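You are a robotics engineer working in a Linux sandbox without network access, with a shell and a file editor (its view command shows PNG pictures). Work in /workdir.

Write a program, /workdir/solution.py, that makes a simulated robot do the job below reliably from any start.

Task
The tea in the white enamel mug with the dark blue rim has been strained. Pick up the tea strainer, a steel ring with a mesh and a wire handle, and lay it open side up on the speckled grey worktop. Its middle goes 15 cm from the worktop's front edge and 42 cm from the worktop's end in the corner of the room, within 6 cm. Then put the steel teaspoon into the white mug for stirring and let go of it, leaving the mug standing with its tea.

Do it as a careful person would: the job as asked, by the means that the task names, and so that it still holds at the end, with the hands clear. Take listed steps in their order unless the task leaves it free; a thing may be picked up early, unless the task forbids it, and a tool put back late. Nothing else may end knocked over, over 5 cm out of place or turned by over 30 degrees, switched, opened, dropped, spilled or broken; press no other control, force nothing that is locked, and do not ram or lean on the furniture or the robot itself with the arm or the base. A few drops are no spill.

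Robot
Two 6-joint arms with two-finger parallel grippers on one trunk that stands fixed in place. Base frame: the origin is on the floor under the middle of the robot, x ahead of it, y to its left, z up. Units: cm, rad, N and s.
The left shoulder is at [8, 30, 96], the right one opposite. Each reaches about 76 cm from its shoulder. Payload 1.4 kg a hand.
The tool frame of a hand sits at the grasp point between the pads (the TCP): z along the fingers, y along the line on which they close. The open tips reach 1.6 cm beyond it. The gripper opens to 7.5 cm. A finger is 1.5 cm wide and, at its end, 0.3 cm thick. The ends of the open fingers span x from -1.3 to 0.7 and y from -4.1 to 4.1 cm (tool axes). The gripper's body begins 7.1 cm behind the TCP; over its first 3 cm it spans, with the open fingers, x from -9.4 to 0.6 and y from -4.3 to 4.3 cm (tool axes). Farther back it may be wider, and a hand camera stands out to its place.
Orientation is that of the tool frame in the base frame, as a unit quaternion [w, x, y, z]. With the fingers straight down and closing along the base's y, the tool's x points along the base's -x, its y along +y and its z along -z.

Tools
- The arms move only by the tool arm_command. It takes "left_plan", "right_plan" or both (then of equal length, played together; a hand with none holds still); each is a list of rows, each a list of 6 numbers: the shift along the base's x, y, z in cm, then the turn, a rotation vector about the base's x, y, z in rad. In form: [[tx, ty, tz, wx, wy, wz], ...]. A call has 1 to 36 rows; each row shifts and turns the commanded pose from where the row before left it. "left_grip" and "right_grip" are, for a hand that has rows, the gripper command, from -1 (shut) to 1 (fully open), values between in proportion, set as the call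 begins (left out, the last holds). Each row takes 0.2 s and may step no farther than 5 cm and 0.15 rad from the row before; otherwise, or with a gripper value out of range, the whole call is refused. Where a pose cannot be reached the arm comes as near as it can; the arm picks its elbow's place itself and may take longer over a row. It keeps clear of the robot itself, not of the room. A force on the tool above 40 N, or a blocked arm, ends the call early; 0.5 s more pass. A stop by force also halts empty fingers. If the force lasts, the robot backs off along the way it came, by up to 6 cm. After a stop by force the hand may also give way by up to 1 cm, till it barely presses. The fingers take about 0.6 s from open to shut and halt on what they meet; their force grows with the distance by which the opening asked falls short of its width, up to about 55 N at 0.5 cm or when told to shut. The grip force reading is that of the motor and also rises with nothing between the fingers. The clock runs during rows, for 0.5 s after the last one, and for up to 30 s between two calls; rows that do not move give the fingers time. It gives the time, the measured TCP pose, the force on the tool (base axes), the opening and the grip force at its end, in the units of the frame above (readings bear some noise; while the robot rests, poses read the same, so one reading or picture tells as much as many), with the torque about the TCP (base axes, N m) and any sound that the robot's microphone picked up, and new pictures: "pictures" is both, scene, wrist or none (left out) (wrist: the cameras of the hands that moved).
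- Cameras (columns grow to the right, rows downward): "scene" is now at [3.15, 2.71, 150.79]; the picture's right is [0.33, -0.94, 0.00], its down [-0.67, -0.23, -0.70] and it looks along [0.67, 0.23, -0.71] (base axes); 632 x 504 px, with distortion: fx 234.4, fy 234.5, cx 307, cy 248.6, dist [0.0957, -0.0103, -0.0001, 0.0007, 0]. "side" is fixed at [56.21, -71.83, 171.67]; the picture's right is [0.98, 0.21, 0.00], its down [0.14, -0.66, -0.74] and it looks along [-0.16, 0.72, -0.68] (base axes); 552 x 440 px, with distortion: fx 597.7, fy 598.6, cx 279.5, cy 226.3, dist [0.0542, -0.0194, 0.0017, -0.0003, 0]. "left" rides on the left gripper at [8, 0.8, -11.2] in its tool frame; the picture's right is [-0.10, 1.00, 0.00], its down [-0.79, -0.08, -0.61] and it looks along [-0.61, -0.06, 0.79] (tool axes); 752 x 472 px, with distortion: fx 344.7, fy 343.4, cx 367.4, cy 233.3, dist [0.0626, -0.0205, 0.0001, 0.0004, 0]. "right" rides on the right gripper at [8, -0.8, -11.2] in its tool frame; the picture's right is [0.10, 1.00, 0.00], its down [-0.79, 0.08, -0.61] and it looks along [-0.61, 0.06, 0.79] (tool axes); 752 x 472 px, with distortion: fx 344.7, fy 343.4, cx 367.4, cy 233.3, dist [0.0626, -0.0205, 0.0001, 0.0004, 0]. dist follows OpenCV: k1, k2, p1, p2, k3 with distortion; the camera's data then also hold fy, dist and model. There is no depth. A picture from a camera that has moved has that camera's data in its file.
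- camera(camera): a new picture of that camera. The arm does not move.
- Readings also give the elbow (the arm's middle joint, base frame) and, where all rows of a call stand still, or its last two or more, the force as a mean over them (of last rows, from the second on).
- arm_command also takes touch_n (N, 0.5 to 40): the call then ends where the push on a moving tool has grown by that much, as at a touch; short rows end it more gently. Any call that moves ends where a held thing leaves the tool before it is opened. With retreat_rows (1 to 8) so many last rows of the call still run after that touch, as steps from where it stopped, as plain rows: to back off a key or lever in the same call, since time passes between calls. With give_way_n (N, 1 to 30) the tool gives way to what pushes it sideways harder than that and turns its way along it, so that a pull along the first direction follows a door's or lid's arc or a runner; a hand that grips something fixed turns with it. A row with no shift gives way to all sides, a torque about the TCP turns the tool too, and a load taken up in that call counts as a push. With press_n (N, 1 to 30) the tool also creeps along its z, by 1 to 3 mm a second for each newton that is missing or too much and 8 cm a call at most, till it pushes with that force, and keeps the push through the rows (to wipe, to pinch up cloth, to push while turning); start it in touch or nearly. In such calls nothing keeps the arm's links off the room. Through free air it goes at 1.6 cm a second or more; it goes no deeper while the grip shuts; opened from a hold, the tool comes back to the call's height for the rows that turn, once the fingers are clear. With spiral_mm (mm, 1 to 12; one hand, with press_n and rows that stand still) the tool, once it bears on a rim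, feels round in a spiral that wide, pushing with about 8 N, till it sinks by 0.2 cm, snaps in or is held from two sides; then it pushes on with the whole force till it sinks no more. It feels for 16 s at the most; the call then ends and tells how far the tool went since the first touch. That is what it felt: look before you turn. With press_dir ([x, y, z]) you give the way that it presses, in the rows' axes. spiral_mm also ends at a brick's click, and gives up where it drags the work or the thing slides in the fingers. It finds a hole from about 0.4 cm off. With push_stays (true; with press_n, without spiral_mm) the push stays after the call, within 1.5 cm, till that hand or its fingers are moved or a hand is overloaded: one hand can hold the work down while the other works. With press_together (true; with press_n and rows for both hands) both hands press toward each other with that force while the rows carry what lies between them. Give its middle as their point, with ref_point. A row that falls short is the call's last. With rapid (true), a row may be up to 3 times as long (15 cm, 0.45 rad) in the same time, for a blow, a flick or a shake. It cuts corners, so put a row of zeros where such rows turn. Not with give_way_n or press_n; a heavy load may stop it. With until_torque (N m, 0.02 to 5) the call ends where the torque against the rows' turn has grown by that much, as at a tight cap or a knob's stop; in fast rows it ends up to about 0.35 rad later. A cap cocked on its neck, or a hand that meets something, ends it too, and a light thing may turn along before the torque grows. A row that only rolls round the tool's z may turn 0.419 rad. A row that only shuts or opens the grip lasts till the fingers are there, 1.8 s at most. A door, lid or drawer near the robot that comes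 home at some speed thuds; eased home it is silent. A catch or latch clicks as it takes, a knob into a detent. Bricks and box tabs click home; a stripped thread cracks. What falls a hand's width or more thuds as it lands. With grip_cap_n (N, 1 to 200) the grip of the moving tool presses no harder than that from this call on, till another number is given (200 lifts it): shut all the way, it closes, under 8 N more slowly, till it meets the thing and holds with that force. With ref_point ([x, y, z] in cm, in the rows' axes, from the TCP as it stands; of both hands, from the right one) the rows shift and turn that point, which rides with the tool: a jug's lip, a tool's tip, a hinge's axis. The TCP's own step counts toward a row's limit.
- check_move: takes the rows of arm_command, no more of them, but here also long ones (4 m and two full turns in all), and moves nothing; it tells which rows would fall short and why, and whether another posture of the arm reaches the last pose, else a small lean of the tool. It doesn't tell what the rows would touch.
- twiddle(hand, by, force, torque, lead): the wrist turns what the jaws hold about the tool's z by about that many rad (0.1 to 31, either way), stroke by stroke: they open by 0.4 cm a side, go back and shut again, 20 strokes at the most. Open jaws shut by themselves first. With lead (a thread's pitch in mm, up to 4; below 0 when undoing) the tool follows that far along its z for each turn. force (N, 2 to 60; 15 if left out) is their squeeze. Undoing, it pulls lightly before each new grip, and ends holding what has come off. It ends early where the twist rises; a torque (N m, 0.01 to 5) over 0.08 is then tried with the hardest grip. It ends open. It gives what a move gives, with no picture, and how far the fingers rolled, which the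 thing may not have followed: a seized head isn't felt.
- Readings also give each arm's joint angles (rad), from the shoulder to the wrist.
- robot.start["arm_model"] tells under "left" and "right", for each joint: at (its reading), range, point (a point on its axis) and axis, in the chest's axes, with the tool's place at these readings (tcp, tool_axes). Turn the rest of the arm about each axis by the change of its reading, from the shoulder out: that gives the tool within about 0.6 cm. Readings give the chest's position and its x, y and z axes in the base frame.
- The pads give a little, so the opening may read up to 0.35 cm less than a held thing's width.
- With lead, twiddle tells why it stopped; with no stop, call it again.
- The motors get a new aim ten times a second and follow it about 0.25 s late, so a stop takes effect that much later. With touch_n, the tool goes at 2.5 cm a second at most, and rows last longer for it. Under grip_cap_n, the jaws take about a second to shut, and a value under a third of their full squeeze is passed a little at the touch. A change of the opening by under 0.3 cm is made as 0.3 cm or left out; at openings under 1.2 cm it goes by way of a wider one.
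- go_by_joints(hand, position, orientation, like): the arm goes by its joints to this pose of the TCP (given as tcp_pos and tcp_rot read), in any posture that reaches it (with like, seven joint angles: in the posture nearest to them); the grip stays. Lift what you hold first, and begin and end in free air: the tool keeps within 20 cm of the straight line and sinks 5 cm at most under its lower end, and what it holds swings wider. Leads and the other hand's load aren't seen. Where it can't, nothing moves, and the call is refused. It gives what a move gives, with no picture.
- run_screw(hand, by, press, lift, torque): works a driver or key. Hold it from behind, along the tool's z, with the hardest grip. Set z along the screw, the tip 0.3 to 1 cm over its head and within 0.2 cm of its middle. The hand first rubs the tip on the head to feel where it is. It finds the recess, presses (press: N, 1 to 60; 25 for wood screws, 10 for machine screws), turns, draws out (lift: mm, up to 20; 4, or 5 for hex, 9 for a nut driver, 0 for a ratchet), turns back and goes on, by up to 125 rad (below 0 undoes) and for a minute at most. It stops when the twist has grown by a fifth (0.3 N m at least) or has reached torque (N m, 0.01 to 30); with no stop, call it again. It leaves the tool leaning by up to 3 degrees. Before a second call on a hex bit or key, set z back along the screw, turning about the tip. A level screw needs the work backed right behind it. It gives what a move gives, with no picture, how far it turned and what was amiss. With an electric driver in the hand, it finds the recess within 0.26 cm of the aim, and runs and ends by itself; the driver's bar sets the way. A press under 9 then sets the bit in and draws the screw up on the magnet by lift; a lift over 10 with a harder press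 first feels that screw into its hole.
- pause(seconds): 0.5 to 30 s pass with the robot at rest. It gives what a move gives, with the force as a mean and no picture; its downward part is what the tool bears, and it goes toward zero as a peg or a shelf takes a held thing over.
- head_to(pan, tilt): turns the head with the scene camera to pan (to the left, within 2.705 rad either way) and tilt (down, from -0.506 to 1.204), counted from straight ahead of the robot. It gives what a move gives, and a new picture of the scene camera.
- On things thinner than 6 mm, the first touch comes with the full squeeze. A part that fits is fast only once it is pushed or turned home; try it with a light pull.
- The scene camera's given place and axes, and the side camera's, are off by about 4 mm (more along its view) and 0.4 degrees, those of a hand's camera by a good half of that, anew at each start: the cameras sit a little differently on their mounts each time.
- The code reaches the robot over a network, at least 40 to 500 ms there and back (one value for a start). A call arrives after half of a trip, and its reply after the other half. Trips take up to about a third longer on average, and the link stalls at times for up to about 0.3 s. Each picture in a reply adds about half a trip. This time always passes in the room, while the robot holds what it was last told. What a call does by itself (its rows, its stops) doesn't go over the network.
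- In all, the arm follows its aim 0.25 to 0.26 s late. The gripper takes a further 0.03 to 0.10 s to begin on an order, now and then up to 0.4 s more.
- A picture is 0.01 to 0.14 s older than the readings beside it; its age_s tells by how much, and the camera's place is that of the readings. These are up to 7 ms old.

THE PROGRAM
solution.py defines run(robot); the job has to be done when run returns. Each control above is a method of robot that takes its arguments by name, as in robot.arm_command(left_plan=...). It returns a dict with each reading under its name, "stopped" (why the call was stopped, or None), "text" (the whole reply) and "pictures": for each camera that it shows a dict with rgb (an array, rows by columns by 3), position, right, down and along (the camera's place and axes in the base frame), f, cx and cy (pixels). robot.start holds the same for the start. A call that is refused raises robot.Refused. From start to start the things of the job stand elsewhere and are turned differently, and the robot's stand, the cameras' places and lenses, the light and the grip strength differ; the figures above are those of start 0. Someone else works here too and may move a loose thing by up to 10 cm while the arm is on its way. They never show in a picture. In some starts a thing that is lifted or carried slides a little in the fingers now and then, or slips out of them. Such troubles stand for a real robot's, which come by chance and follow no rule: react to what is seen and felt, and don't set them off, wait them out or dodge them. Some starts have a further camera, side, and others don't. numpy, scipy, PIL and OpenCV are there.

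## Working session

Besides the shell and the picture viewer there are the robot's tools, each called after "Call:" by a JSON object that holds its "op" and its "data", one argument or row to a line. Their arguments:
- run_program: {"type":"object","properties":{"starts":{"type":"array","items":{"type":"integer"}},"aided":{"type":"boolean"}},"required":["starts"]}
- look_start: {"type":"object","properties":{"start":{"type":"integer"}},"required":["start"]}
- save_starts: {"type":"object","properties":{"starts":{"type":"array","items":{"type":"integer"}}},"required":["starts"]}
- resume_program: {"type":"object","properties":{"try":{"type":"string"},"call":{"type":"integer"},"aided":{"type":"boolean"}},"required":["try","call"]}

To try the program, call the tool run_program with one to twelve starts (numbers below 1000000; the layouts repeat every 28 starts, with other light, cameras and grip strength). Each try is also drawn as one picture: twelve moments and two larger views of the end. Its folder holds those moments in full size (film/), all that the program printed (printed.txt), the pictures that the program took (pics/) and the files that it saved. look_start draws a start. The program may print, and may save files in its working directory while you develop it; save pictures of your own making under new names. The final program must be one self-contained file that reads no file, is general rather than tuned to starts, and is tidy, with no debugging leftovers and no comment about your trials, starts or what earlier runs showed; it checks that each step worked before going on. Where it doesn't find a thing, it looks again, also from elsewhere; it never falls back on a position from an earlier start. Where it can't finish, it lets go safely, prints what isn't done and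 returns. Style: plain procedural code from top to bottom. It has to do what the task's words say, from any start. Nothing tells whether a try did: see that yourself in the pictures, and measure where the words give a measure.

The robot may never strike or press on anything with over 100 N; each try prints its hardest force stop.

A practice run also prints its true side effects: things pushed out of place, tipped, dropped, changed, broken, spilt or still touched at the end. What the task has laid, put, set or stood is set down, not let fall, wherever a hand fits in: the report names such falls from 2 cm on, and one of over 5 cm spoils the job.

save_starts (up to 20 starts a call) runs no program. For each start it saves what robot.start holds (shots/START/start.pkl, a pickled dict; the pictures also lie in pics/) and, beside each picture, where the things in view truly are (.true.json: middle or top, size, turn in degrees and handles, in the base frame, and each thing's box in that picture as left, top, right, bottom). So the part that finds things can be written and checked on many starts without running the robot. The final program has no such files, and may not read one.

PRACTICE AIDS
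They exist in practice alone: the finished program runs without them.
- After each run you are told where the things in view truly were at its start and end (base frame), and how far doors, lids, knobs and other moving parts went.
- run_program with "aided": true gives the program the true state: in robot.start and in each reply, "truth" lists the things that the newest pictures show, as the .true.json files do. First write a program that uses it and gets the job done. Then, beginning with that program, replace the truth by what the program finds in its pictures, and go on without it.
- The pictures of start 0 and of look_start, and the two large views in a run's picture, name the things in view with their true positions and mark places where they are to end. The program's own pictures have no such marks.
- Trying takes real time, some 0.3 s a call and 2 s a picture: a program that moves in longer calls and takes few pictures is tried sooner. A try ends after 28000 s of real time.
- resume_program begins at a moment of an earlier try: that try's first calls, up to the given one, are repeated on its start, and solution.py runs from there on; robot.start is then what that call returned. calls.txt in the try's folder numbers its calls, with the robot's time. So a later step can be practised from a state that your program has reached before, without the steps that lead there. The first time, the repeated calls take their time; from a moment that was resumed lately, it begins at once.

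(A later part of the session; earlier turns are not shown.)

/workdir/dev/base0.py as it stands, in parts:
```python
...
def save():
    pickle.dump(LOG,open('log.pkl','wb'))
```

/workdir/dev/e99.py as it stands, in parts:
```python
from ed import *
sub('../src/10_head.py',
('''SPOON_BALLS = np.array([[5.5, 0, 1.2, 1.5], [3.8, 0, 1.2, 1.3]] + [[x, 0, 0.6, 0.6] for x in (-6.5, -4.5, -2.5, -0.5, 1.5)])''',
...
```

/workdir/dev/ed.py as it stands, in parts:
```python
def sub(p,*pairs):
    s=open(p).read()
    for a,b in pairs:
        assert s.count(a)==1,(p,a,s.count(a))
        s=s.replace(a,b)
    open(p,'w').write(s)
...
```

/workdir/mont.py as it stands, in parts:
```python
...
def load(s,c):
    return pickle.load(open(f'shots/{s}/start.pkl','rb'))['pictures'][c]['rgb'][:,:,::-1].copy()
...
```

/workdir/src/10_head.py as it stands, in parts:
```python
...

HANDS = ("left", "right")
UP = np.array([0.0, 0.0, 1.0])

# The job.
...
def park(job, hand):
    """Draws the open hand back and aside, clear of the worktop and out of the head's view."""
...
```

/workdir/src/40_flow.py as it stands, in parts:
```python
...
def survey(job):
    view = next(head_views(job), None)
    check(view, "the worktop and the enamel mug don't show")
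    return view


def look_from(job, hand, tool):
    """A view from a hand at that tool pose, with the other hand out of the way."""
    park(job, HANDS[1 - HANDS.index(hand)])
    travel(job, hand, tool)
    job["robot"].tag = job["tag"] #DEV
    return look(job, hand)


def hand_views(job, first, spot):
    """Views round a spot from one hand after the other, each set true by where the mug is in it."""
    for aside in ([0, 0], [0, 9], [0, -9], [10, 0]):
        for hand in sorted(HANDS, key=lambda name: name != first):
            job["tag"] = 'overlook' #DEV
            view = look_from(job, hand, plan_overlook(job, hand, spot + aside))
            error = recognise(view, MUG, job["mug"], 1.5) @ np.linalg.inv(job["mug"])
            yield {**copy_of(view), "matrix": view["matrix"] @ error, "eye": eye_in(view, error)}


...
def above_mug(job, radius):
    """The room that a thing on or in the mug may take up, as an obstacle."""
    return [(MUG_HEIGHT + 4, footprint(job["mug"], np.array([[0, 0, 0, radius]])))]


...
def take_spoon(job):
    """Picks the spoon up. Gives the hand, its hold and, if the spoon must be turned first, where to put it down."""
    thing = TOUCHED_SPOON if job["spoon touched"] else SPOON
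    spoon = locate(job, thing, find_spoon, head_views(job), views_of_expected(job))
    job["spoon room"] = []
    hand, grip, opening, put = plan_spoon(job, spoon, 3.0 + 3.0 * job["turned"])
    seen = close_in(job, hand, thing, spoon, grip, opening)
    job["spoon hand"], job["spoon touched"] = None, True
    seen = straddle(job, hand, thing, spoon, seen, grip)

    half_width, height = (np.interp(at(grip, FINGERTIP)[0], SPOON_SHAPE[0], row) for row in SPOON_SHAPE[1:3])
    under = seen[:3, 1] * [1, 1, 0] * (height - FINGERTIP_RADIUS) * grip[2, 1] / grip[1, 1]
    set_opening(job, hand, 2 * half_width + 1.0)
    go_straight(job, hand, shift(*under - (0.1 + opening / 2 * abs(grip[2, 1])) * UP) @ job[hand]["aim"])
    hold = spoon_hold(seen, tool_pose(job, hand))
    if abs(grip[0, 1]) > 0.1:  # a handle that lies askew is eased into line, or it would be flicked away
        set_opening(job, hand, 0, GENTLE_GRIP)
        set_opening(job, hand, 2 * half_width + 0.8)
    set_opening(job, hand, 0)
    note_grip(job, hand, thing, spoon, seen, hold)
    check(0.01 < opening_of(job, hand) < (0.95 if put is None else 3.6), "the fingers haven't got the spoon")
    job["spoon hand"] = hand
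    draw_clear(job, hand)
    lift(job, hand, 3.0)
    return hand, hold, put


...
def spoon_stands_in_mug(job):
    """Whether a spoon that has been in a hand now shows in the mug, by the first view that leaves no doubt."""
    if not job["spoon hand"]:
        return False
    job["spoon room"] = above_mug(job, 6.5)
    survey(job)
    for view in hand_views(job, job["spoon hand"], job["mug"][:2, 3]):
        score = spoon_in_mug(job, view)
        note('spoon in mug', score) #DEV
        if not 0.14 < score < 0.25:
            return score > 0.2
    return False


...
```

View /workdir/runs/023_start45/film.png

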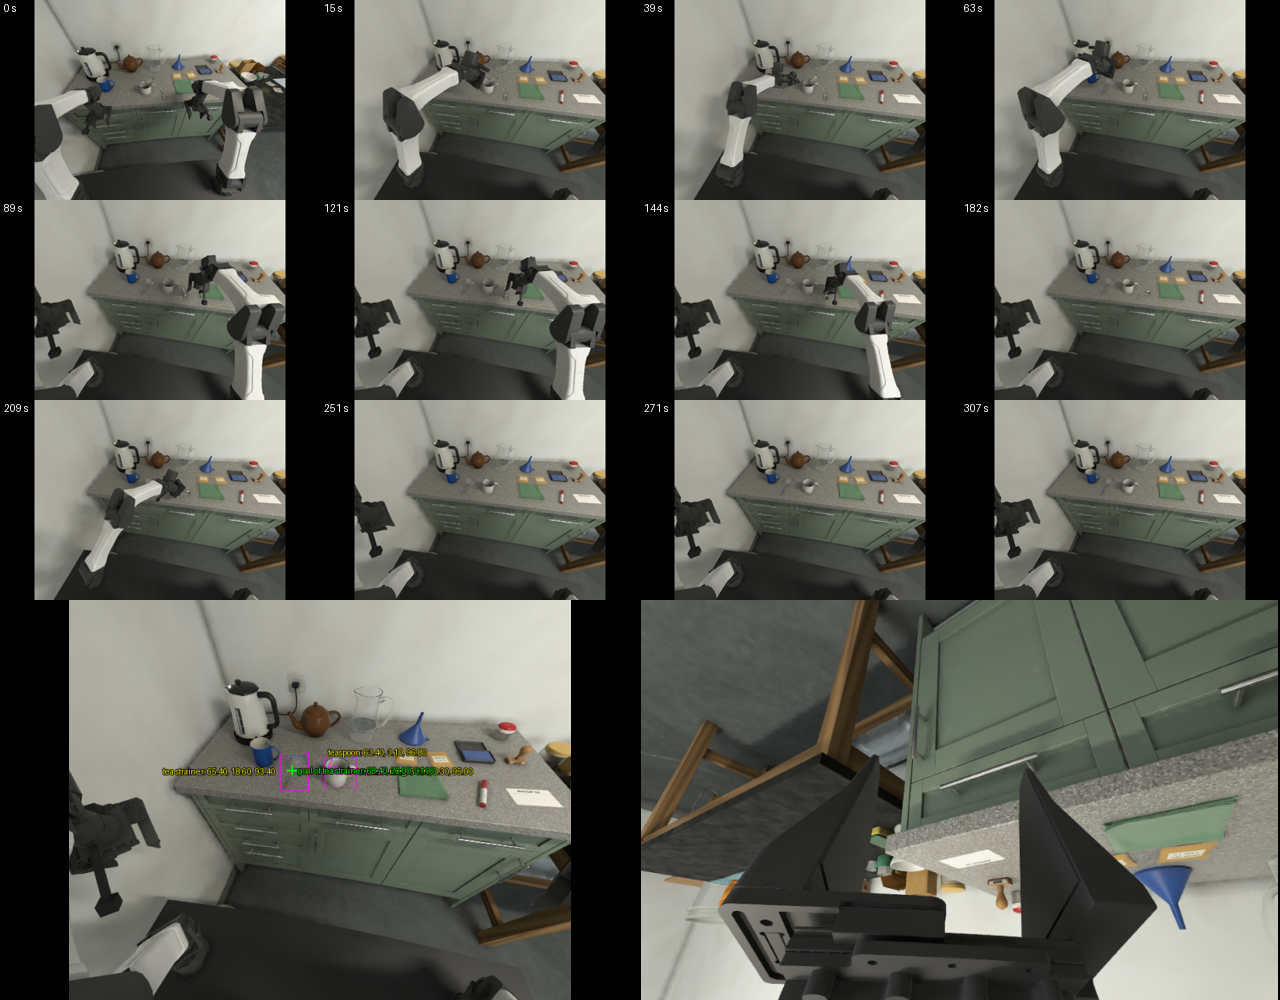

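```bash
cd /workdir && sed -n 45,75p runs/023_start45/calls.txt | cut -c1-220; cat dev/aid.py dev/spy.py
```

```text
45 105.8 s arm_command
46 106.0 s camera
47 121.1 s arm_command
48 122.0 s arm_command
49 124.9 s arm_command
50 125.8 s arm_command
51 129.0 s arm_command
52 130.5 s arm_command
53 131.4 s arm_command
54 132.4 s arm_command
55 133.3 s arm_command
56 134.2 s arm_command
57 135.2 s arm_command
58 136.1 s arm_command
59 139.1 s arm_command
60 140.4 s arm_command
61 141.3 s arm_command
62 142.3 s arm_command
63 143.2 s arm_command
64 144.2 s arm_command
65 145.1 s arm_command
66 146.0 s arm_command
67 146.9 s arm_command
68 147.9 s arm_command
69 150.9 s arm_command
70 151.8 s arm_command
71 153.3 s arm_command
72 155.1 s arm_command
73 162.9 s arm_command
74 164.4 s arm_command
75 165.3 s arm_command


import sys
NOTES=sys.stdout
def note(*a):
    def f(x):
        if isinstance(x,(tuple,list,np.ndarray)): return '['+' '.join(f(y) for y in x)+']'
        return f'{x:.2f}'.rstrip('0').rstrip('.') if isinstance(x,(float,np.floating)) else str(x)
    print(*[f(x) for x in a],file=NOTES,flush=True)

def true_world(job,T,strainer=False):
    e=lambda t:np.array([np.cos(np.radians(t['yaw'])),np.sin(np.radians(t['yaw']))])
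    m=T['enamel mug'];b=T['mug'];top=T['store unit worktop']['top']
    mug=np.array(m['centre'][:2])-1.6*e(m);bl=np.array(b['centre'][:2])-1.9*e(b)
    X,Y=np.indices(MAP_SHAPE)*MAP_STEP+MAP_CORNER[:,None,None]
    disc=lambda c,r: np.hypot(X-c[0],Y-c[1])-r
    mid=np.minimum.reduce([disc(bl,3.9),disc(bl+5*e(b),1.2),disc(bl+6.7*e(b),1)])
    hd=np.minimum(disc(mug+5.2*e(m),1),disc(mug+6.6*e(m),1))
    low=outside_corner(Y-(top[1]-14),top[0]-23.5-X)
    job["strainer room"]=[];job["spoon room"]=[];job.update(front=top[0]-30,end=top[1]+70,mug=shift(*mug,WORKTOP)@turn("z",m["yaw"]),clutter=[(9.5,mid),(7.3,hd),(1.,low),(22,top[0]+6-X)])
    if strainer:
        s=T['tea strainer'];c=np.array(s['centre'][:2])
        job['clutter'].append((4.5,np.minimum.reduce([disc(c+4.7*e(s),3.5)]+[disc(c-k*e(s),1) for k in range(9)])))
def true_spoon(T):
    t=T['teaspoon'];return shift(t['centre'][0],t['centre'][1],WORKTOP)@turn('z',t['yaw'])
def true_strainer(T):
    t=T['tea strainer'];return shift(*t['centre'])@turn('z',t['yaw'])@turn('y',-t['tilt'])@shift(4.4,0,0.85)@turn('y',-13.)
def dev(a,b):
    d=np.linalg.inv(a)@b;return np.r_[d[:3,3],np.degrees(Rotation.from_matrix(d[:3,:3]).as_rotvec())].round(1)
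def state(job,hand,tag):
    thing,hold=job['hold']
    r=job['reply'];T=job['robot'].T;t=T.get('teaspoon' if thing['name']=='spoon' else 'tea strainer')
    a=[' ',len(job['robot'].log)-1,tag,'open',r[hand+'_opening'],'Fz',r[hand+'_force'][2]]
    if t:
        P=tool_pose(job,hand)@np.linalg.inv(hold)
        a+=['true',t['centre'],t['yaw'],t['tilt'],'off',(t['centre']-at(np.linalg.inv(job[hand]['error'])@P,[0,0,.7] if thing['name']=='spoon' else [-4.48,0,.16])).round(1)]
        if thing['name']=='spoon' and t['centre'][2]>96:
            d=np.array(t['centre'])-t['handles'][0];tip=t['centre']+7*d/np.linalg.norm(d)
            m=T['enamel mug'];y=np.radians(m['yaw']);m=np.array([m['centre'][0]-1.6*np.cos(y),m['centre'][1]-1.6*np.sin(y),WORKTOP])
            a+=['TIP',(tip-m).round(1),'err',(tip-m-(at(np.linalg.inv(job[hand]['error'])@P,SPOON_TIP)-job['mug'][:3,3])).round(1)]
    note(*a)


import pickle, time, traceback
KEEP=('tea strainer','teaspoon','enamel mug','mug','store unit worktop')
class Spy:
    def __init__(s,r): s.r=r; s.start=r.start; s.Refused=r.Refused; s.log=[]; s.T={}; s.tag=''; s.last=r.start; s.add('start',{},r.start)
    def add(s,name,kw,rep):
        rep=dict(rep)
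        rep['truth']=[t for t in rep.get('truth',[]) if t['name'] in KEEP]
        for t in rep['truth']: s.T[t['name']]=t
        if 'time' in rep: s.last=rep
        s.log.append((s.tag or name,{**s.last,**rep},kw)); s.tag=''
    def __getattr__(s,name):
        def f(**kw):
            rep=getattr(s.r,name)(**kw); s.add(name,kw,rep)
            if rep.get('stopped') or 'out of reach' in rep['text'] or 'sound' in rep['text']:
                note('  !! call',len(s.log)-1,rep.get('stopped'),[l[:150] for l in rep['text'].split('\n') if 'reach' in l or 'sound' in l])
            return rep
        return f
_run=run
def run(robot):
    global NOTES
    NOTES=open('notes.txt','w')
    spy=Spy(robot)
    try: _run(spy)
    except Exception: print(traceback.format_exc())
    pickle.dump(spy.log,open('log.pkl','wb'))
```

```bash
cd /workdir && python3 -c "
from PIL import Image
ims=[Image.open(f'runs/023_start45/pics/{n}.png').convert('RGB') for n in ('048_right','050_right','147_left','152_left')]
w,h=ims[0].size
o=Image.new('RGB',(2*w,2*h))
for i,m in enumerate(ims): o.paste(m,(i%2*w,i//2*h))
o.save('dev/v/a.png') if __import__('os').path.isdir('dev/v') else o.save('v/a.png')
"; ls -d v dev/v 2>/dev/null
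```

```text
v
```

View /workdir/v/a.png

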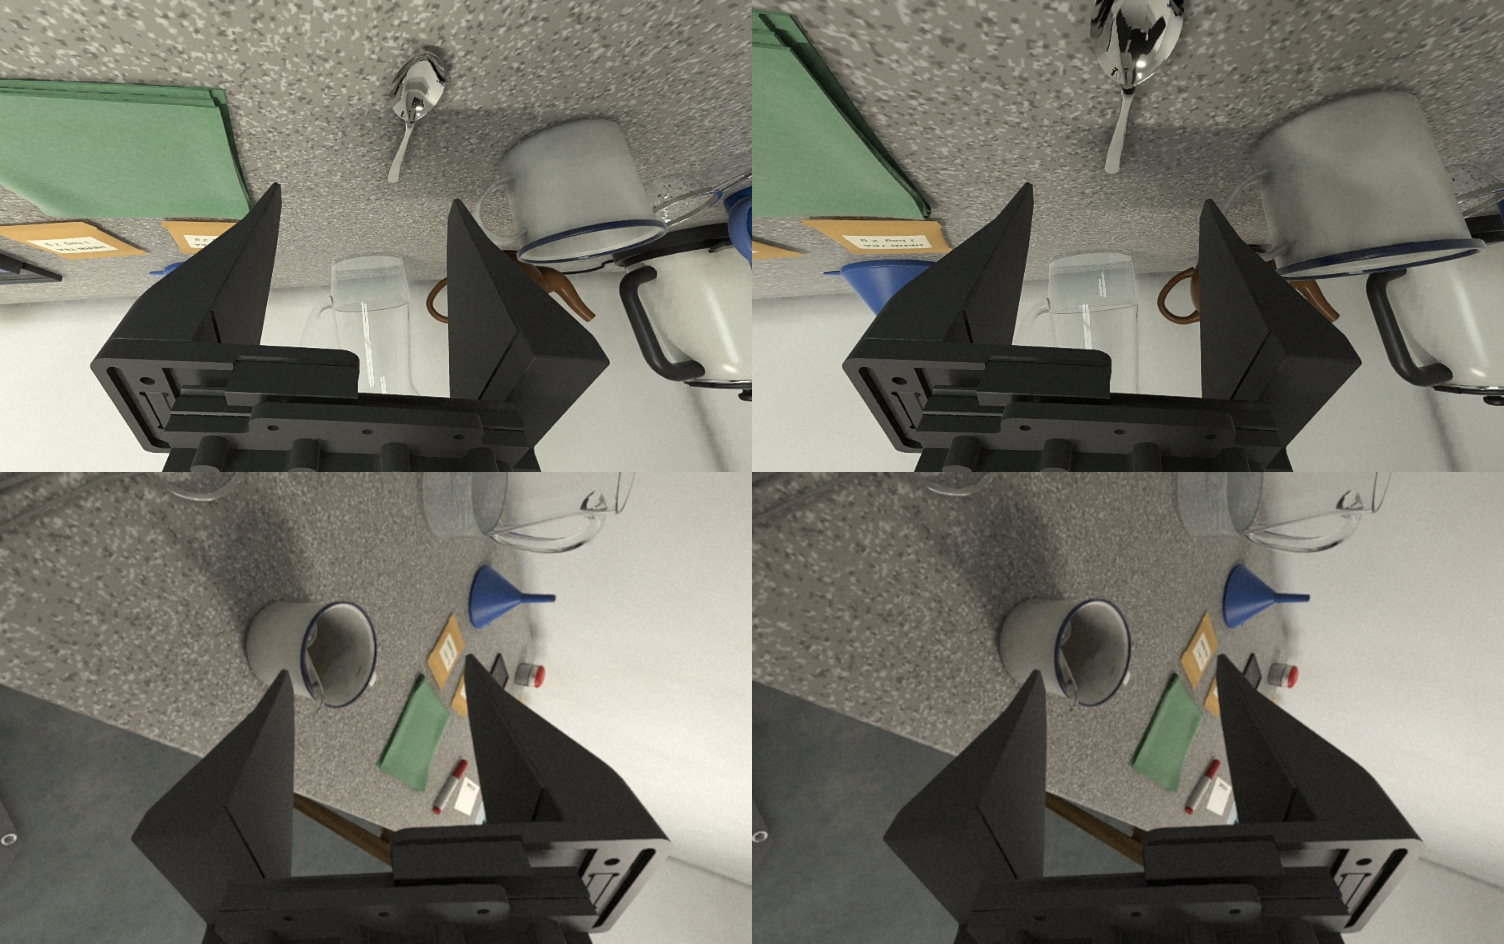

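```bash
cd /workdir && python3 - <<'EOF'
import pickle,numpy as np
L=pickle.load(open('runs/023_start45/log.pkl','rb'))
for i in range(38,60):
    n,r,kw=L[i]
    pl=kw.get('right_plan')
    print(i,n,r.get('time'),r['right_tcp_pos'],r['right_force'],None if pl is None else (len(pl),np.sum(pl,0).round(2)))
EOF
```

```text
38 arm_command 92.2 [62.79, -11.08, 97.21] [-13.0, -4.4, -4.3] (3, array([ 5.44,  3.9 , -3.21,  0.03, -0.05,  0.05]))
39 hover 93.2 [62.84, -11.08, 97.65] [-6.6, -3.3, -2.6] (1, array([0., 0., 0., 0., 0., 0.]))
40 arm_command 95.6 [62.78, -11.04, 97.3] [-1.6, -0.9, -0.2] (3, array([0., 0., 0., 0., 0., 0.]))
41 arm_command 96.9 [63.35, -10.4, 94.93] [-4.4, -2.0, 0.3] (3, array([ 0.86,  0.73, -2.38,  0.  , -0.  , -0.01]))
42 arm_command 97.8 [63.84, -10.09, 94.77] [6.1, 1.2, 1.7] (1, array([ 0.22,  0.2 , -0.35,  0.  ,  0.  ,  0.  ]))
43 arm_command 99.0 [63.82, -10.2, 93.89] [-3.2, -0.3, -0.8] (1, array([-0.18, -0.05, -0.22,  0.  ,  0.  ,  0.  ]))
44 arm_command 104.3 [20.73, -42.28, 104.1] [3.5, 0.2, 2.9] (22, array([-43.27, -32.01,  10.1 ,  -0.08,   0.25,  -0.79]))
45 arm_command 105.8 [20.65, -42.26, 104.12] [1.0, -1.1, 1.2] (3, array([0., 0., 0., 0., 0., 0.]))
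46 survey 105.8 [20.65, -42.26, 104.12] [1.0, -1.1, 1.2] None
47 arm_command 121.1 [56.62, -13.13, 100.12] [-10.0, -2.4, -4.8] (18, array([36.34, 29.25, -4.  ,  0.19, -0.25,  0.68]))
48 wide 122.0 [56.61, -13.1, 100.14] [-6.0, -1.6, -2.0] (1, array([0., 0., 0., 0., 0., 0.]))
49 arm_command 124.9 [61.81, -12.06, 97.25] [-5.0, -1.0, -2.6] (2, array([ 5.16,  0.53, -2.69,  0.  ,  0.  ,  0.03]))
50 hover 125.8 [61.87, -12.07, 97.31] [-10.5, -2.5, -3.4] (1, array([0., 0., 0., 0., 0., 0.]))
51 arm_command 129.0 [62.05, -12.02, 97.88] [-6.9, -1.5, -1.9] (3, array([0., 0., 0., 0., 0., 0.]))
52 arm_command 130.5 [63.3, -11.65, 94.75] [-7.5, -3.1, -1.8] (4, array([ 1.44,  0.67, -2.86, -0.  ,  0.  , -0.02]))
53 arm_command 131.4 [63.51, -11.62, 94.68] [-7.4, -2.4, -2.2] (1, array([ 0.15, -0.08, -0.25,  0.  ,  0.  ,  0.  ]))
54 arm_command 132.4 [63.74, -11.59, 94.02] [10.1, 2.5, 4.7] (1, array([ 0. ,  0. , -0.6,  0. ,  0. ,  0. ]))
55 arm_command 133.3 [63.74, -11.61, 93.99] [7.5, 2.0, 4.7] (1, array([ 0. ,  0. , -0.4,  0. ,  0. ,  0. ]))
56 arm_command 134.2 [63.72, -11.66, 93.98] [12.4, 3.1, 6.1] (1, array([ 0. ,  0. , -0.4,  0. ,  0. ,  0. ]))
57 arm_command 135.2 [63.7, -11.66, 93.94] [10.7, 2.4, 7.9] (1, array([ 0. ,  0. , -0.4,  0. ,  0. ,  0. ]))
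58 at 136.1 [63.67, -11.61, 93.9] [5.3, 1.1, 5.9] (1, array([0., 0., 0., 0., 0., 0.]))
59 arm_command 139.1 [63.75, -11.56, 95.9] [-11.3, -2.9, -2.9] (3, array([ 0.05,  0.18,  3.06,  0.01, -0.02,  0.  ]))
```

```bash
cd /workdir && grep -n "def recognise" -A32 src/25_find.py && grep -h "spoon in mug" runs/01[3-9]*/notes.txt runs/02*/notes.txt | awk '{print $4}' | sort -n | tr '\n' ' '
```

```text
5:def recognise(view, thing, guess, share=1.0):
6-    """A thing's pose in a hand's view; the guess is off by about that share of the usual doubt."""
7-    doubt = thing["doubt"] * np.repeat([share, np.sqrt(share)], 3)
8-    poses, scores = zip(*(fit(view, outline, guess, doubt, thing["pivot"]) for outline in thing["outlines"]))
9-    best = np.argmax(scores) if max(scores) > 1.2 * scores[0] else 0
10-    pose, score = poses[best], scores[best]
11-    note('  see', thing['name'], share, 'score', scores, 'moved', dev(guess @ shift(*thing['pivot']), pose @ shift(*thing['pivot']))) #DEV
12-    check(score > thing["enough"], f"the {thing['name']} isn't where it was expected")
13-    return pose
14-
15-
16-def find_edges(view):
17-    """The worktop's front edge, over the green doors, and its end, a dark line along the left wall; or None."""
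18-    x = np.arange(22, 75, 0.1)
19-    green = np.median(seen_at(view, view["tint"][..., 1], x, np.arange(-15, 15, 0.3)[:, None], WORKTOP - SLAB), 0)
20-    drop = sum(-width * ndimage.gaussian_filter1d(green, width, order=1) for width in (4, 30))
21-    front = x[np.argmax(drop)]
22-    y = np.arange(45, 90, 0.1)
23-    light = seen_at(view, view["light"], front + np.arange(12, 46, 0.3)[:, None], y, WORKTOP)
24-    darker = np.median(-ndimage.gaussian_filter(light, (6, 2.5), order=(0, 1)), 0)
25-    wall = np.median(light[:, 70:] - light[:, 5:-65], 0)
26-    line = np.maximum(darker[:-70], 0) * wall
27-    note('edges', drop.max(), line.max() * 1e3, np.max(line * (np.abs(y[:-70] - y[np.argmax(line)]) > 2)) * 1e3) #DEV
28-    return (front, y[np.argmax(line)] - 0.4) if drop.max() > 0.02 and line.max() > 0.001 else None
29-
30-
31-def coloured(view):
32-    """Where a view shows sizeable patches of colour."""
33-    return np.linalg.norm(broadly(view["tint"], 15), axis=-1) > 0.1
34-
35-
36-def work_area(job):
37-    """The lowest and the highest x, y and heading for a thing in the front part of the worktop."""
0.08 0.08 0.1 0.12 0.13 0.18 0.19 0.23 0.24 0.27 0.28 0.28 0.29 0.29 0.3 0.31 0.31 0.31 0.31 0.31 0.32 0.32 0.33 0.35 0.35 0.35 0.36 0.36 0.36 0.37 0.38 0.4 0.41 0.44 0.44 0.45 0.46 0.46 0.46 0.47 0.48 
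```

```bash
cd /workdir/dev && cat > e100.py <<'EOF'
from ed import *
p='../src/40_flow.py'
sub(p,
('''    park(job, HANDS[1 - HANDS.index(hand)])''','''    park(job, OTHER[hand])'''),
('''        for hand in sorted(HANDS, key=lambda name: name != first):''','''        for hand in (first, OTHER[first]):'''),
('''    if not job["spoon hand"]:
        return False
    job["spoon room"] = above_mug(job, 6.5)
    survey(job)
    for view in hand_views(job, job["spoon hand"], job["mug"][:2, 3]):''',
'''    hand = job["spoon hand"]
    if not hand:
        return False
    job["spoon hand"] = OTHER[hand]  # a second look is taken from the other side
    job["spoon room"] = above_mug(job, 6.5)
    survey(job)
    for view in hand_views(job, hand, job["mug"][:2, 3]):'''))
s=open(p).read().replace('"spoon hand"','"looks for spoon"');open(p,'w').write(s)
sub('../src/10_head.py',('''HANDS = ("left", "right")
''','''HANDS = ("left", "right")
OTHER = {"left": "right", "right": "left"}
'''))
EOF
python3 e100.py && cd .. && grep -n "spoon hand\|looks for spoon" src/*.py dev/aid.py; grep -n '.\{121,\}' src/*.py | grep -v '#DEV$'; ./build.sh
```

```text
src/40_flow.py:274:    job["looks for spoon"], job["spoon touched"] = None, True
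src/40_flow.py:288:    job["looks for spoon"] = hand
src/40_flow.py:329:    hand = job["looks for spoon"]
src/40_flow.py:332:    job["looks for spoon"] = OTHER[hand]  # a second look is taken from the other side
src/40_flow.py:393:           "set down": False, "laid": None, "looks for spoon": None, "spoon touched": False, "turned": 0}
1561 solution.py
```

Call:
{"op": "run_program", "data": {
  "starts": [54,52,70,53,38,40,49,67],
  "aided": true
}}

```text
start 54: the program ran to its end; ended at 238 s after 105 calls; force stops 0; side effects: none; picture: runs/024_start54/film.png
truly, at the start (base frame, cm): tea strainer middle [49.7, -1.5, 100.7], turned -90.0 degrees; store unit worktop top [68.4, -8.0, 91.0], turned -90.0 degrees; teaspoon middle [63.9, -8.5, 91.7], turned 137.0 degrees; enamel mug middle [50.0, -3.3, 95.0], turned -80.0 degrees; folded cleaning cloth middle [53.0, -30.0, 91.3], its own corners [[44.9, -21.8, 91.1], [44.8, -22.5, 91.3], [45.3, -22.4, 91.4], [45.6, -22.1, 91.6]], 26% lying open; mug middle [56.1, 27.4, 95.7], turned -90.0 degrees; marker pen middle [50.0, -50.0, 91.9], turned -20.0 degrees; top store unit drawer middle [62.2, 35.7, 77.9], slid to 0.0 (shut 0.0, open 47.5); kettle switch middle [65.3, 38.3, 94.8], turned to 0.0 degrees (shut 0.0, open 14.0); labelled sachet middle [68.0, -27.0, 91.4]; labelled sachet middle [68.0, -40.0, 91.4]; left store unit cupboard drawer middle [62.2, -10.4, 77.9], slid to 0.0 (shut 0.0, open 47.5); second store unit drawer middle [62.2, 35.7, 63.5], slid to 0.0 (shut 0.0, open 47.5); right store unit cupboard drawer middle [62.2, -54.1, 77.9], slid to 0.0 (shut 0.0, open 47.5)
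truly, at the end (base frame, cm): tea strainer middle [51.1, 19.5, 93.4], turned -44.0 degrees; store unit worktop top [68.4, -8.0, 91.0], turned -90.0 degrees; teaspoon middle [52.0, -1.9, 97.2], turned -168.0 degrees; enamel mug middle [50.0, -3.2, 95.0], turned -80.0 degrees; marker pen middle [50.0, -50.0, 91.9], turned -20.0 degrees; folded cleaning cloth middle [53.0, -30.0, 91.3], its own corners [[44.9, -21.8, 91.1], [44.8, -22.5, 91.3], [45.3, -22.4, 91.4], [45.6, -22.1, 91.6]], 26% lying open; mug middle [56.1, 27.4, 95.7], turned -90.0 degrees; batch card middle [51.0, -65.0, 91.0], its own corners [[46.8, -58.9, 91.0], [47.7, -71.6, 91.0], [55.2, -71.1, 91.0], [54.3, -58.4, 91.0]], 100% lying open
truly, parts that move: top store unit drawer slides from 0 (shut) to 475 (open) mm: 0 at the start, 0 to 0 on the way, 0 at the end; kettle switch turns from 0 (shut) to 14 (open) degrees: 0 at the start, 0 to 0 on the way, 0 at the end; left store unit cupboard drawer slides from 0 (shut) to 475 (open) mm: 0 at the start, 0 to 0 on the way, 0 at the end; second store unit drawer slides from 0 (shut) to 475 (open) mm: 0 at the start, 0 to 0 on the way, 0 at the end; right store unit cupboard drawer slides from 0 (shut) to 475 (open) mm: 0 at the start, 0 to 0 on the way, 0 at the end; kettle lid turns from 0 (shut) to 82 (open) degrees: -0 at the start, -0 to -0 on the way, -0 at the end

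start 52: the program ran to its end; ended at 225 s after 78 calls; force stops 0; side effects: none; picture: runs/024_start52/film.png
truly, at the start (base frame, cm): tea strainer middle [58.7, 5.8, 100.7], turned -90.0 degrees; store unit worktop top [83.4, -8.0, 91.0], turned -90.0 degrees; teaspoon middle [61.4, -14.1, 91.7], turned 180.0 degrees; enamel mug middle [59.0, 4.0, 95.0], turned -80.0 degrees; mug middle [65.0, 34.7, 95.7], turned -90.0 degrees; folded cleaning cloth middle [68.0, -30.0, 91.3], its own corners [[59.9, -21.8, 91.1], [59.8, -22.5, 91.3], [60.3, -22.4, 91.4], [60.6, -22.1, 91.6]], 26% lying open; marker pen middle [65.0, -50.0, 91.9], turned -20.0 degrees; top store unit drawer middle [77.2, 35.7, 77.9], slid to 0.0 (shut 0.0, open 47.5); kettle switch middle [80.3, 38.3, 94.8], turned to 0.0 degrees (shut 0.0, open 14.0); labelled sachet middle [83.0, -27.0, 91.4]; left store unit cupboard drawer middle [77.2, -10.4, 77.9], slid to 0.0 (shut 0.0, open 47.5); labelled sachet middle [83.0, -40.0, 91.4]
truly, at the end (base frame, cm): tea strainer middle [67.8, 18.1, 93.4], turned -5.0 degrees; store unit worktop top [83.4, -8.0, 91.0], turned -90.0 degrees; teaspoon middle [60.5, 5.7, 96.7], turned -138.0 degrees; enamel mug middle [58.9, 4.0, 95.0], turned -79.0 degrees
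truly, parts that move: top store unit drawer slides from 0 (shut) to 475 (open) mm: 0 at the start, 0 to 0 on the way, 0 at the end; kettle switch turns from 0 (shut) to 14 (open) degrees: 0 at the start, 0 to 0 on the way, 0 at the end; left store unit cupboard drawer slides from 0 (shut) to 475 (open) mm: 0 at the start, 0 to 0 on the way, 0 at the end; kettle lid turns from 0 (shut) to 82 (open) degrees: -0 at the start, -0 to -0 on the way, -0 at the end; second store unit drawer slides from 0 (shut) to 475 (open) mm: 0 at the start, 0 to 0 on the way, 0 at the end; right store unit cupboard drawer slides from 0 (shut) to 475 (open) mm: 0 at the start, 0 to 0 on the way, 0 at the end
Setback: the spoon isn't where it was expected

start 70: the program ran to its end; ended at 207 s after 81 calls; force stops 0; side effects: none; picture: runs/024_start70/film.png
truly, at the start (base frame, cm): tea strainer middle [58.1, 5.8, 100.7], turned -90.0 degrees; store unit worktop top [83.4, -8.0, 91.0], turned -90.0 degrees; teaspoon middle [58.9, -16.2, 91.7], turned 142.0 degrees; enamel mug middle [58.4, 4.0, 95.0], turned -80.0 degrees; mug middle [64.4, 34.7, 95.7], turned -90.0 degrees; folded cleaning cloth middle [68.0, -30.0, 91.3], its own corners [[59.9, -21.8, 91.1], [59.8, -22.5, 91.3], [60.3, -22.4, 91.4], [60.6, -22.1, 91.6]], 26% lying open; marker pen middle [65.0, -50.0, 91.9], turned -20.0 degrees; top store unit drawer middle [77.2, 35.7, 77.9], slid to 0.0 (shut 0.0, open 47.5); kettle switch middle [80.3, 38.3, 94.8], turned to 0.0 degrees (shut 0.0, open 14.0); batch card middle [66.0, -65.0, 91.0], its own corners [[61.8, -58.9, 91.0], [62.7, -71.6, 91.0], [70.2, -71.1, 91.0], [69.3, -58.4, 91.0]], 100% lying open; labelled sachet middle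 [83.0, -27.0, 91.4]; left store unit cupboard drawer middle [77.2, -10.4, 77.9], slid to 0.0 (shut 0.0, open 47.5); labelled sachet middle [83.0, -40.0, 91.4]
truly, at the end (base frame, cm): tea strainer middle [68.4, 18.6, 93.4], turned 1.0 degrees; store unit worktop top [83.4, -8.0, 91.0], turned -90.0 degrees; teaspoon middle [59.8, 6.0, 96.8], turned -145.0 degrees; enamel mug middle [58.3, 4.1, 95.0], turned -80.0 degrees
truly, parts that move: top store unit drawer slides from 0 (shut) to 475 (open) mm: 0 at the start, 0 to 0 on the way, 0 at the end; kettle switch turns from 0 (shut) to 14 (open) degrees: 0 at the start, 0 to 0 on the way, 0 at the end; left store unit cupboard drawer slides from 0 (shut) to 475 (open) mm: 0 at the start, 0 to 0 on the way, 0 at the end; kettle lid turns from 0 (shut) to 82 (open) degrees: -0 at the start, -0 to -0 on the way, -0 at the end; second store unit drawer slides from 0 (shut) to 475 (open) mm: 0 at the start, 0 to 0 on the way, 0 at the end; right store unit cupboard drawer slides from 0 (shut) to 475 (open) mm: 0 at the start, 0 to 0 on the way, 0 at the end

start 53: the program ran to its end; ended at 199 s after 100 calls; force stops 0; side effects: none; picture: runs/024_start53/film.png
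truly, at the start (base frame, cm): tea strainer middle [49.7, 3.7, 100.7], turned -90.0 degrees; store unit worktop top [68.4, -3.0, 91.0], turned -90.0 degrees; teaspoon middle [54.6, -8.1, 91.7], turned -178.0 degrees; enamel mug middle [50.0, 1.9, 95.0], turned -80.0 degrees; folded cleaning cloth middle [53.0, -25.0, 91.3], its own corners [[44.9, -16.8, 91.1], [44.8, -17.5, 91.3], [45.3, -17.4, 91.4], [45.6, -17.1, 91.6]], 26% lying open; marker pen middle [50.0, -45.0, 91.9], turned -20.0 degrees; mug middle [56.1, 32.6, 95.7], turned -90.0 degrees; top store unit drawer middle [62.2, 40.7, 77.9], slid to 0.0 (shut 0.0, open 47.5); batch card middle [51.0, -60.0, 91.0], its own corners [[46.8, -53.9, 91.0], [47.7, -66.6, 91.0], [55.2, -66.1, 91.0], [54.3, -53.4, 91.0]], 100% lying open; kettle switch middle [65.3, 43.3, 94.8], turned to 0.0 degrees (shut 0.0, open 14.0); labelled sachet middle [68.0, -35.0, 91.4]; right store unit cupboard drawer middle [62.2, -49.1, 77.9], slid to 0.0 (shut 0.0, open 47.5); labelled sachet middle [68.0, -22.0, 91.4]; left store unit cupboard drawer middle [62.2, -5.4, 77.9], slid to 0.0 (shut 0.0, open 47.5); second store unit drawer middle [62.2, 40.7, 63.5], slid to 0.0 (shut 0.0, open 47.5)
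truly, at the end (base frame, cm): tea strainer middle [53.0, 23.9, 93.4], turned -41.0 degrees; store unit worktop top [68.4, -3.0, 91.0], turned -90.0 degrees; teaspoon middle [52.9, 3.1, 96.8], turned -164.0 degrees; enamel mug middle [51.8, 1.9, 95.0], turned -75.0 degrees; marker pen middle [50.0, -45.0, 91.9], turned -20.0 degrees; mug middle [56.1, 32.6, 95.7], turned -90.0 degrees; batch card middle [51.0, -60.0, 91.0], its own corners [[46.8, -53.9, 91.0], [47.7, -66.6, 91.0], [55.2, -66.1, 91.0], [54.3, -53.4, 91.0]], 100% lying open; folded cleaning cloth middle [53.0, -25.0, 91.3], its own corners [[44.9, -16.8, 91.1], [44.8, -17.5, 91.3], [45.3, -17.4, 91.4], [45.6, -17.1, 91.6]], 26% lying open
truly, parts that move: top store unit drawer slides from 0 (shut) to 475 (open) mm: 0 at the start, 0 to 0 on the way, 0 at the end; kettle switch turns from 0 (shut) to 14 (open) degrees: 0 at the start, 0 to 0 on the way, 0 at the end; right store unit cupboard drawer slides from 0 (shut) to 475 (open) mm: 0 at the start, 0 to 0 on the way, 0 at the end; left store unit cupboard drawer slides from 0 (shut) to 475 (open) mm: 0 at the start, 0 to 0 on the way, 0 at the end; second store unit drawer slides from 0 (shut) to 475 (open) mm: 0 at the start, 0 to 0 on the way, 0 at the end; kettle lid turns from 0 (shut) to 82 (open) degrees: -0 at the start, -0 to -0 on the way, -0 at the end

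start 38: the program ran to its end; ended at 230 s after 112 calls; force stops 0; side effects: none; picture: runs/024_start38/film.png
truly, at the start (base frame, cm): tea strainer middle [49.7, 6.9, 100.7], turned -90.0 degrees; store unit worktop top [68.4, -3.0, 91.0], turned -90.0 degrees; teaspoon middle [48.9, -6.6, 91.7], turned -159.0 degrees; enamel mug middle [50.0, 5.1, 95.0], turned -80.0 degrees; folded cleaning cloth middle [53.0, -25.0, 91.3], its own corners [[44.9, -16.8, 91.1], [44.8, -17.5, 91.3], [45.3, -17.4, 91.4], [45.6, -17.1, 91.6]], 26% lying open; marker pen middle [50.0, -45.0, 91.9], turned -20.0 degrees; mug middle [56.1, 35.8, 95.7], turned -90.0 degrees; top store unit drawer middle [62.2, 40.7, 77.9], slid to 0.0 (shut 0.0, open 47.5); batch card middle [51.0, -60.0, 91.0], its own corners [[46.8, -53.9, 91.0], [47.7, -66.6, 91.0], [55.2, -66.1, 91.0], [54.3, -53.4, 91.0]], 100% lying open; labelled sachet middle [68.0, -35.0, 91.4]; kettle switch middle [65.3, 43.3, 94.8], turned to 0.0 degrees (shut 0.0, open 14.0); labelled sachet middle [68.0, -22.0, 91.4]; right store unit cupboard drawer middle [62.2, -49.1, 77.9], slid to 0.0 (shut 0.0, open 47.5); left store unit cupboard drawer middle [62.2, -5.4, 77.9], slid to 0.0 (shut 0.0, open 47.5); second store unit drawer middle [62.2, 40.7, 63.5], slid to 0.0 (shut 0.0, open 47.5)
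truly, at the end (base frame, cm): tea strainer middle [52.9, 23.6, 93.4], turned -18.0 degrees; store unit worktop top [68.4, -3.0, 91.0], turned -90.0 degrees; teaspoon middle [48.5, 5.7, 96.6], turned 67.0 degrees; enamel mug middle [50.0, 5.1, 95.0], turned -80.0 degrees; marker pen middle [50.0, -45.0, 91.9], turned -20.0 degrees; mug middle [56.1, 35.8, 95.7], turned -90.0 degrees; batch card middle [51.0, -60.0, 91.0], its own corners [[46.8, -53.9, 91.0], [47.7, -66.6, 91.0], [55.2, -66.1, 91.0], [54.3, -53.4, 91.0]], 100% lying open; folded cleaning cloth middle [53.0, -25.0, 91.3], its own corners [[44.9, -16.8, 91.1], [44.8, -17.5, 91.3], [45.3, -17.4, 91.4], [45.6, -17.1, 91.6]], 26% lying open
truly, parts that move: top store unit drawer slides from 0 (shut) to 475 (open) mm: 0 at the start, 0 to 0 on the way, 0 at the end; kettle switch turns from 0 (shut) to 14 (open) degrees: 0 at the start, 0 to 0 on the way, 0 at the end; right store unit cupboard drawer slides from 0 (shut) to 475 (open) mm: 0 at the start, 0 to 0 on the way, 0 at the end; left store unit cupboard drawer slides from 0 (shut) to 475 (open) mm: 0 at the start, 0 to 0 on the way, 0 at the end; second store unit drawer slides from 0 (shut) to 475 (open) mm: 0 at the start, 0 to 0 on the way, 0 at the end; kettle lid turns from 0 (shut) to 82 (open) degrees: -0 at the start, -0 to -0 on the way, -0 at the end

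start 40: the program ran to its end; ended at 173 s after 73 calls; force stops 0; side effects: none; picture: runs/024_start40/film.png
truly, at the start (base frame, cm): tea strainer middle [49.7, -2.5, 100.7], turned -90.0 degrees; store unit worktop top [68.4, -8.0, 91.0], turned -90.0 degrees; teaspoon middle [64.1, -11.5, 91.7], turned 48.0 degrees; enamel mug middle [50.0, -4.3, 95.0], turned -80.0 degrees; folded cleaning cloth middle [53.0, -30.0, 91.3], its own corners [[44.9, -21.8, 91.1], [44.8, -22.5, 91.3], [45.3, -22.4, 91.4], [45.6, -22.1, 91.6]], 26% lying open; mug middle [56.1, 26.5, 95.7], turned -90.0 degrees; marker pen middle [50.0, -50.0, 91.9], turned -20.0 degrees; top store unit drawer middle [62.2, 35.7, 77.9], slid to 0.0 (shut 0.0, open 47.5); kettle switch middle [65.3, 38.3, 94.8], turned to 0.0 degrees (shut 0.0, open 14.0); labelled sachet middle [68.0, -27.0, 91.4]; left store unit cupboard drawer middle [62.2, -10.4, 77.9], slid to 0.0 (shut 0.0, open 47.5); labelled sachet middle [68.0, -40.0, 91.4]; second store unit drawer middle [62.2, 35.7, 63.5], slid to 0.0 (shut 0.0, open 47.5); batch card middle [51.0, -65.0, 91.0], its own corners [[46.8, -58.9, 91.0], [47.7, -71.6, 91.0], [55.2, -71.1, 91.0], [54.3, -58.4, 91.0]], 100% lying open; right store unit cupboard drawer middle [62.2, -54.1, 77.9], slid to 0.0 (shut 0.0, open 47.5)
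truly, at the end (base frame, cm): tea strainer middle [51.3, 17.7, 93.4], turned -50.0 degrees; store unit worktop top [68.4, -8.0, 91.0], turned -90.0 degrees; teaspoon middle [48.3, -3.2, 96.6], turned -10.0 degrees; enamel mug middle [50.0, -4.3, 95.0], turned -80.0 degrees; marker pen middle [50.0, -50.0, 91.9], turned -20.0 degrees; folded cleaning cloth middle [53.0, -30.0, 91.3], its own corners [[44.9, -21.8, 91.1], [44.8, -22.5, 91.3], [45.3, -22.4, 91.4], [45.6, -22.1, 91.6]], 26% lying open; mug middle [56.1, 26.5, 95.7], turned -90.0 degrees; batch card middle [51.0, -65.0, 91.0], its own corners [[46.8, -58.9, 91.0], [47.7, -71.6, 91.0], [55.2, -71.1, 91.0], [54.3, -58.4, 91.0]], 100% lying open
truly, parts that move: top store unit drawer slides from 0 (shut) to 475 (open) mm: 0 at the start, 0 to 0 on the way, 0 at the end; kettle switch turns from 0 (shut) to 14 (open) degrees: 0 at the start, 0 to 0 on the way, 0 at the end; left store unit cupboard drawer slides from 0 (shut) to 475 (open) mm: 0 at the start, 0 to 0 on the way, 0 at the end; second store unit drawer slides from 0 (shut) to 475 (open) mm: 0 at the start, 0 to 0 on the way, 0 at the end; right store unit cupboard drawer slides from 0 (shut) to 475 (open) mm: 0 at the start, 0 to 0 on the way, 0 at the end; kettle lid turns from 0 (shut) to 82 (open) degrees: -0 at the start, -0 to -0 on the way, -0 at the end

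start 49: the program ran to its end; ended at 552 s after 218 calls; force stops 0; side effects: none; picture: runs/024_start49/film.png
truly, at the start (base frame, cm): tea strainer middle [54.0, 5.8, 100.7], turned -90.0 degrees; store unit worktop top [68.4, -8.0, 91.0], turned -90.0 degrees; teaspoon middle [55.8, -13.9, 91.7], turned 97.0 degrees; enamel mug middle [54.3, 4.0, 95.0], turned -80.0 degrees; folded cleaning cloth middle [53.0, -30.0, 91.3], its own corners [[44.9, -21.8, 91.1], [44.8, -22.5, 91.3], [45.3, -22.4, 91.4], [45.6, -22.1, 91.6]], 26% lying open; marker pen middle [50.0, -50.0, 91.9], turned -20.0 degrees; mug middle [60.2, 34.5, 95.7], turned -89.0 degrees; top store unit drawer middle [62.2, 35.7, 77.9], slid to 0.0 (shut 0.0, open 47.5); labelled sachet middle [68.0, -27.0, 91.4]; left store unit cupboard drawer middle [62.2, -10.4, 77.9], slid to 0.0 (shut 0.0, open 47.5); labelled sachet middle [68.0, -40.0, 91.4]; batch card middle [51.0, -65.0, 91.0], its own corners [[46.8, -58.9, 91.0], [47.7, -71.6, 91.0], [55.2, -71.1, 91.0], [54.3, -58.4, 91.0]], 100% lying open; right store unit cupboard drawer middle [62.2, -54.1, 77.9], slid to 0.0 (shut 0.0, open 47.5); second store unit drawer middle [62.2, 35.7, 63.5], slid to 0.0 (shut 0.0, open 47.5)
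truly, at the end (base frame, cm): tea strainer middle [53.0, 19.3, 93.4], turned -5.0 degrees; store unit worktop top [68.4, -8.0, 91.0], turned -90.0 degrees; teaspoon middle [52.9, 6.8, 96.8], turned -36.0 degrees; enamel mug middle [54.3, 4.0, 95.0], turned -80.0 degrees; marker pen middle [50.0, -50.0, 91.9], turned -20.0 degrees; folded cleaning cloth middle [53.0, -30.0, 91.3], its own corners [[44.9, -21.8, 91.1], [44.8, -22.5, 91.3], [45.3, -22.4, 91.4], [45.6, -22.1, 91.6]], 26% lying open; batch card middle [51.0, -65.0, 91.0], its own corners [[46.8, -58.9, 91.0], [47.7, -71.6, 91.0], [55.2, -71.1, 91.0], [54.3, -58.4, 91.0]], 100% lying open; mug middle [60.2, 34.5, 95.7], turned -89.0 degrees
truly, parts that move: top store unit drawer slides from 0 (shut) to 475 (open) mm: 0 at the start, 0 to 0 on the way, 0 at the end; left store unit cupboard drawer slides from 0 (shut) to 475 (open) mm: 0 at the start, 0 to 0 on the way, 0 at the end; right store unit cupboard drawer slides from 0 (shut) to 475 (open) mm: 0 at the start, 0 to 0 on the way, 0 at the end; second store unit drawer slides from 0 (shut) to 475 (open) mm: 0 at the start, 0 to 0 on the way, 0 at the end; kettle lid turns from 0 (shut) to 82 (open) degrees: -0 at the start, -0 to -0 on the way, -0 at the end
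Setback: stopped in row 5 (right hand): the held thing left the tool; the commanded pose is now the measured one
Setback: stopped in row 5 (right hand): the held thing left the tool; the commanded pose is now the measured one
Setback: stopped in row 6 (left hand): the held thing left the tool; the commanded pose is now the measured one

start 67: the program ran to its end; ended at 261 s after 110 calls; force stops 0; side effects: none; picture: runs/024_start67/film.png
truly, at the start (base frame, cm): tea strainer middle [49.7, 1.3, 100.7], turned -90.0 degrees; store unit worktop top [68.4, -8.0, 91.0], turned -90.0 degrees; teaspoon middle [63.7, -13.6, 91.7], turned -127.0 degrees; enamel mug middle [50.0, -0.5, 95.0], turned -80.0 degrees; folded cleaning cloth middle [53.0, -30.0, 91.3], its own corners [[44.9, -21.8, 91.1], [44.8, -22.5, 91.3], [45.3, -22.4, 91.4], [45.6, -22.1, 91.6]], 26% lying open; mug middle [56.1, 30.2, 95.7], turned -90.0 degrees; marker pen middle [50.0, -50.0, 91.9], turned -20.0 degrees; top store unit drawer middle [62.2, 35.7, 77.9], slid to 0.0 (shut 0.0, open 47.5); kettle switch middle [65.3, 38.3, 94.8], turned to 0.0 degrees (shut 0.0, open 14.0); labelled sachet middle [68.0, -27.0, 91.4]; labelled sachet middle [68.0, -40.0, 91.4]; left store unit cupboard drawer middle [62.2, -10.4, 77.9], slid to 0.0 (shut 0.0, open 47.5); batch card middle [51.0, -65.0, 91.0], its own corners [[46.8, -58.9, 91.0], [47.7, -71.6, 91.0], [55.2, -71.1, 91.0], [54.3, -58.4, 91.0]], 100% lying open; second store unit drawer middle [62.2, 35.7, 63.5], slid to 0.0 (shut 0.0, open 47.5); right store unit cupboard drawer middle [62.2, -54.1, 77.9], slid to 0.0 (shut 0.0, open 47.5)
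truly, at the end (base frame, cm): tea strainer middle [53.3, 18.6, 93.4], turned -15.0 degrees; store unit worktop top [68.4, -8.0, 91.0], turned -90.0 degrees; teaspoon middle [52.0, 0.7, 97.0], turned -177.0 degrees; enamel mug middle [50.0, -0.5, 95.0], turned -80.0 degrees; marker pen middle [50.0, -50.0, 91.9], turned -20.0 degrees; folded cleaning cloth middle [53.0, -30.0, 91.3], its own corners [[44.9, -21.8, 91.1], [44.8, -22.5, 91.3], [45.3, -22.4, 91.4], [45.6, -22.1, 91.6]], 26% lying open; mug middle [56.1, 30.2, 95.7], turned -90.0 degrees; batch card middle [51.0, -65.0, 91.0], its own corners [[46.8, -58.9, 91.0], [47.7, -71.6, 91.0], [55.2, -71.1, 91.0], [54.3, -58.4, 91.0]], 100% lying open
truly, parts that move: top store unit drawer slides from 0 (shut) to 475 (open) mm: 0 at the start, 0 to 0 on the way, 0 at the end; kettle switch turns from 0 (shut) to 14 (open) degrees: 0 at the start, 0 to 0 on the way, 0 at the end; left store unit cupboard drawer slides from 0 (shut) to 475 (open) mm: 0 at the start, 0 to 0 on the way, 0 at the end; second store unit drawer slides from 0 (shut) to 475 (open) mm: 0 at the start, 0 to 0 on the way, 0 at the end; right store unit cupboard drawer slides from 0 (shut) to 475 (open) mm: 0 at the start, 0 to 0 on the way, 0 at the end; kettle lid turns from 0 (shut) to 82 (open) degrees: -0 at the start, -0 to -0 on the way, -0 at the end
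```

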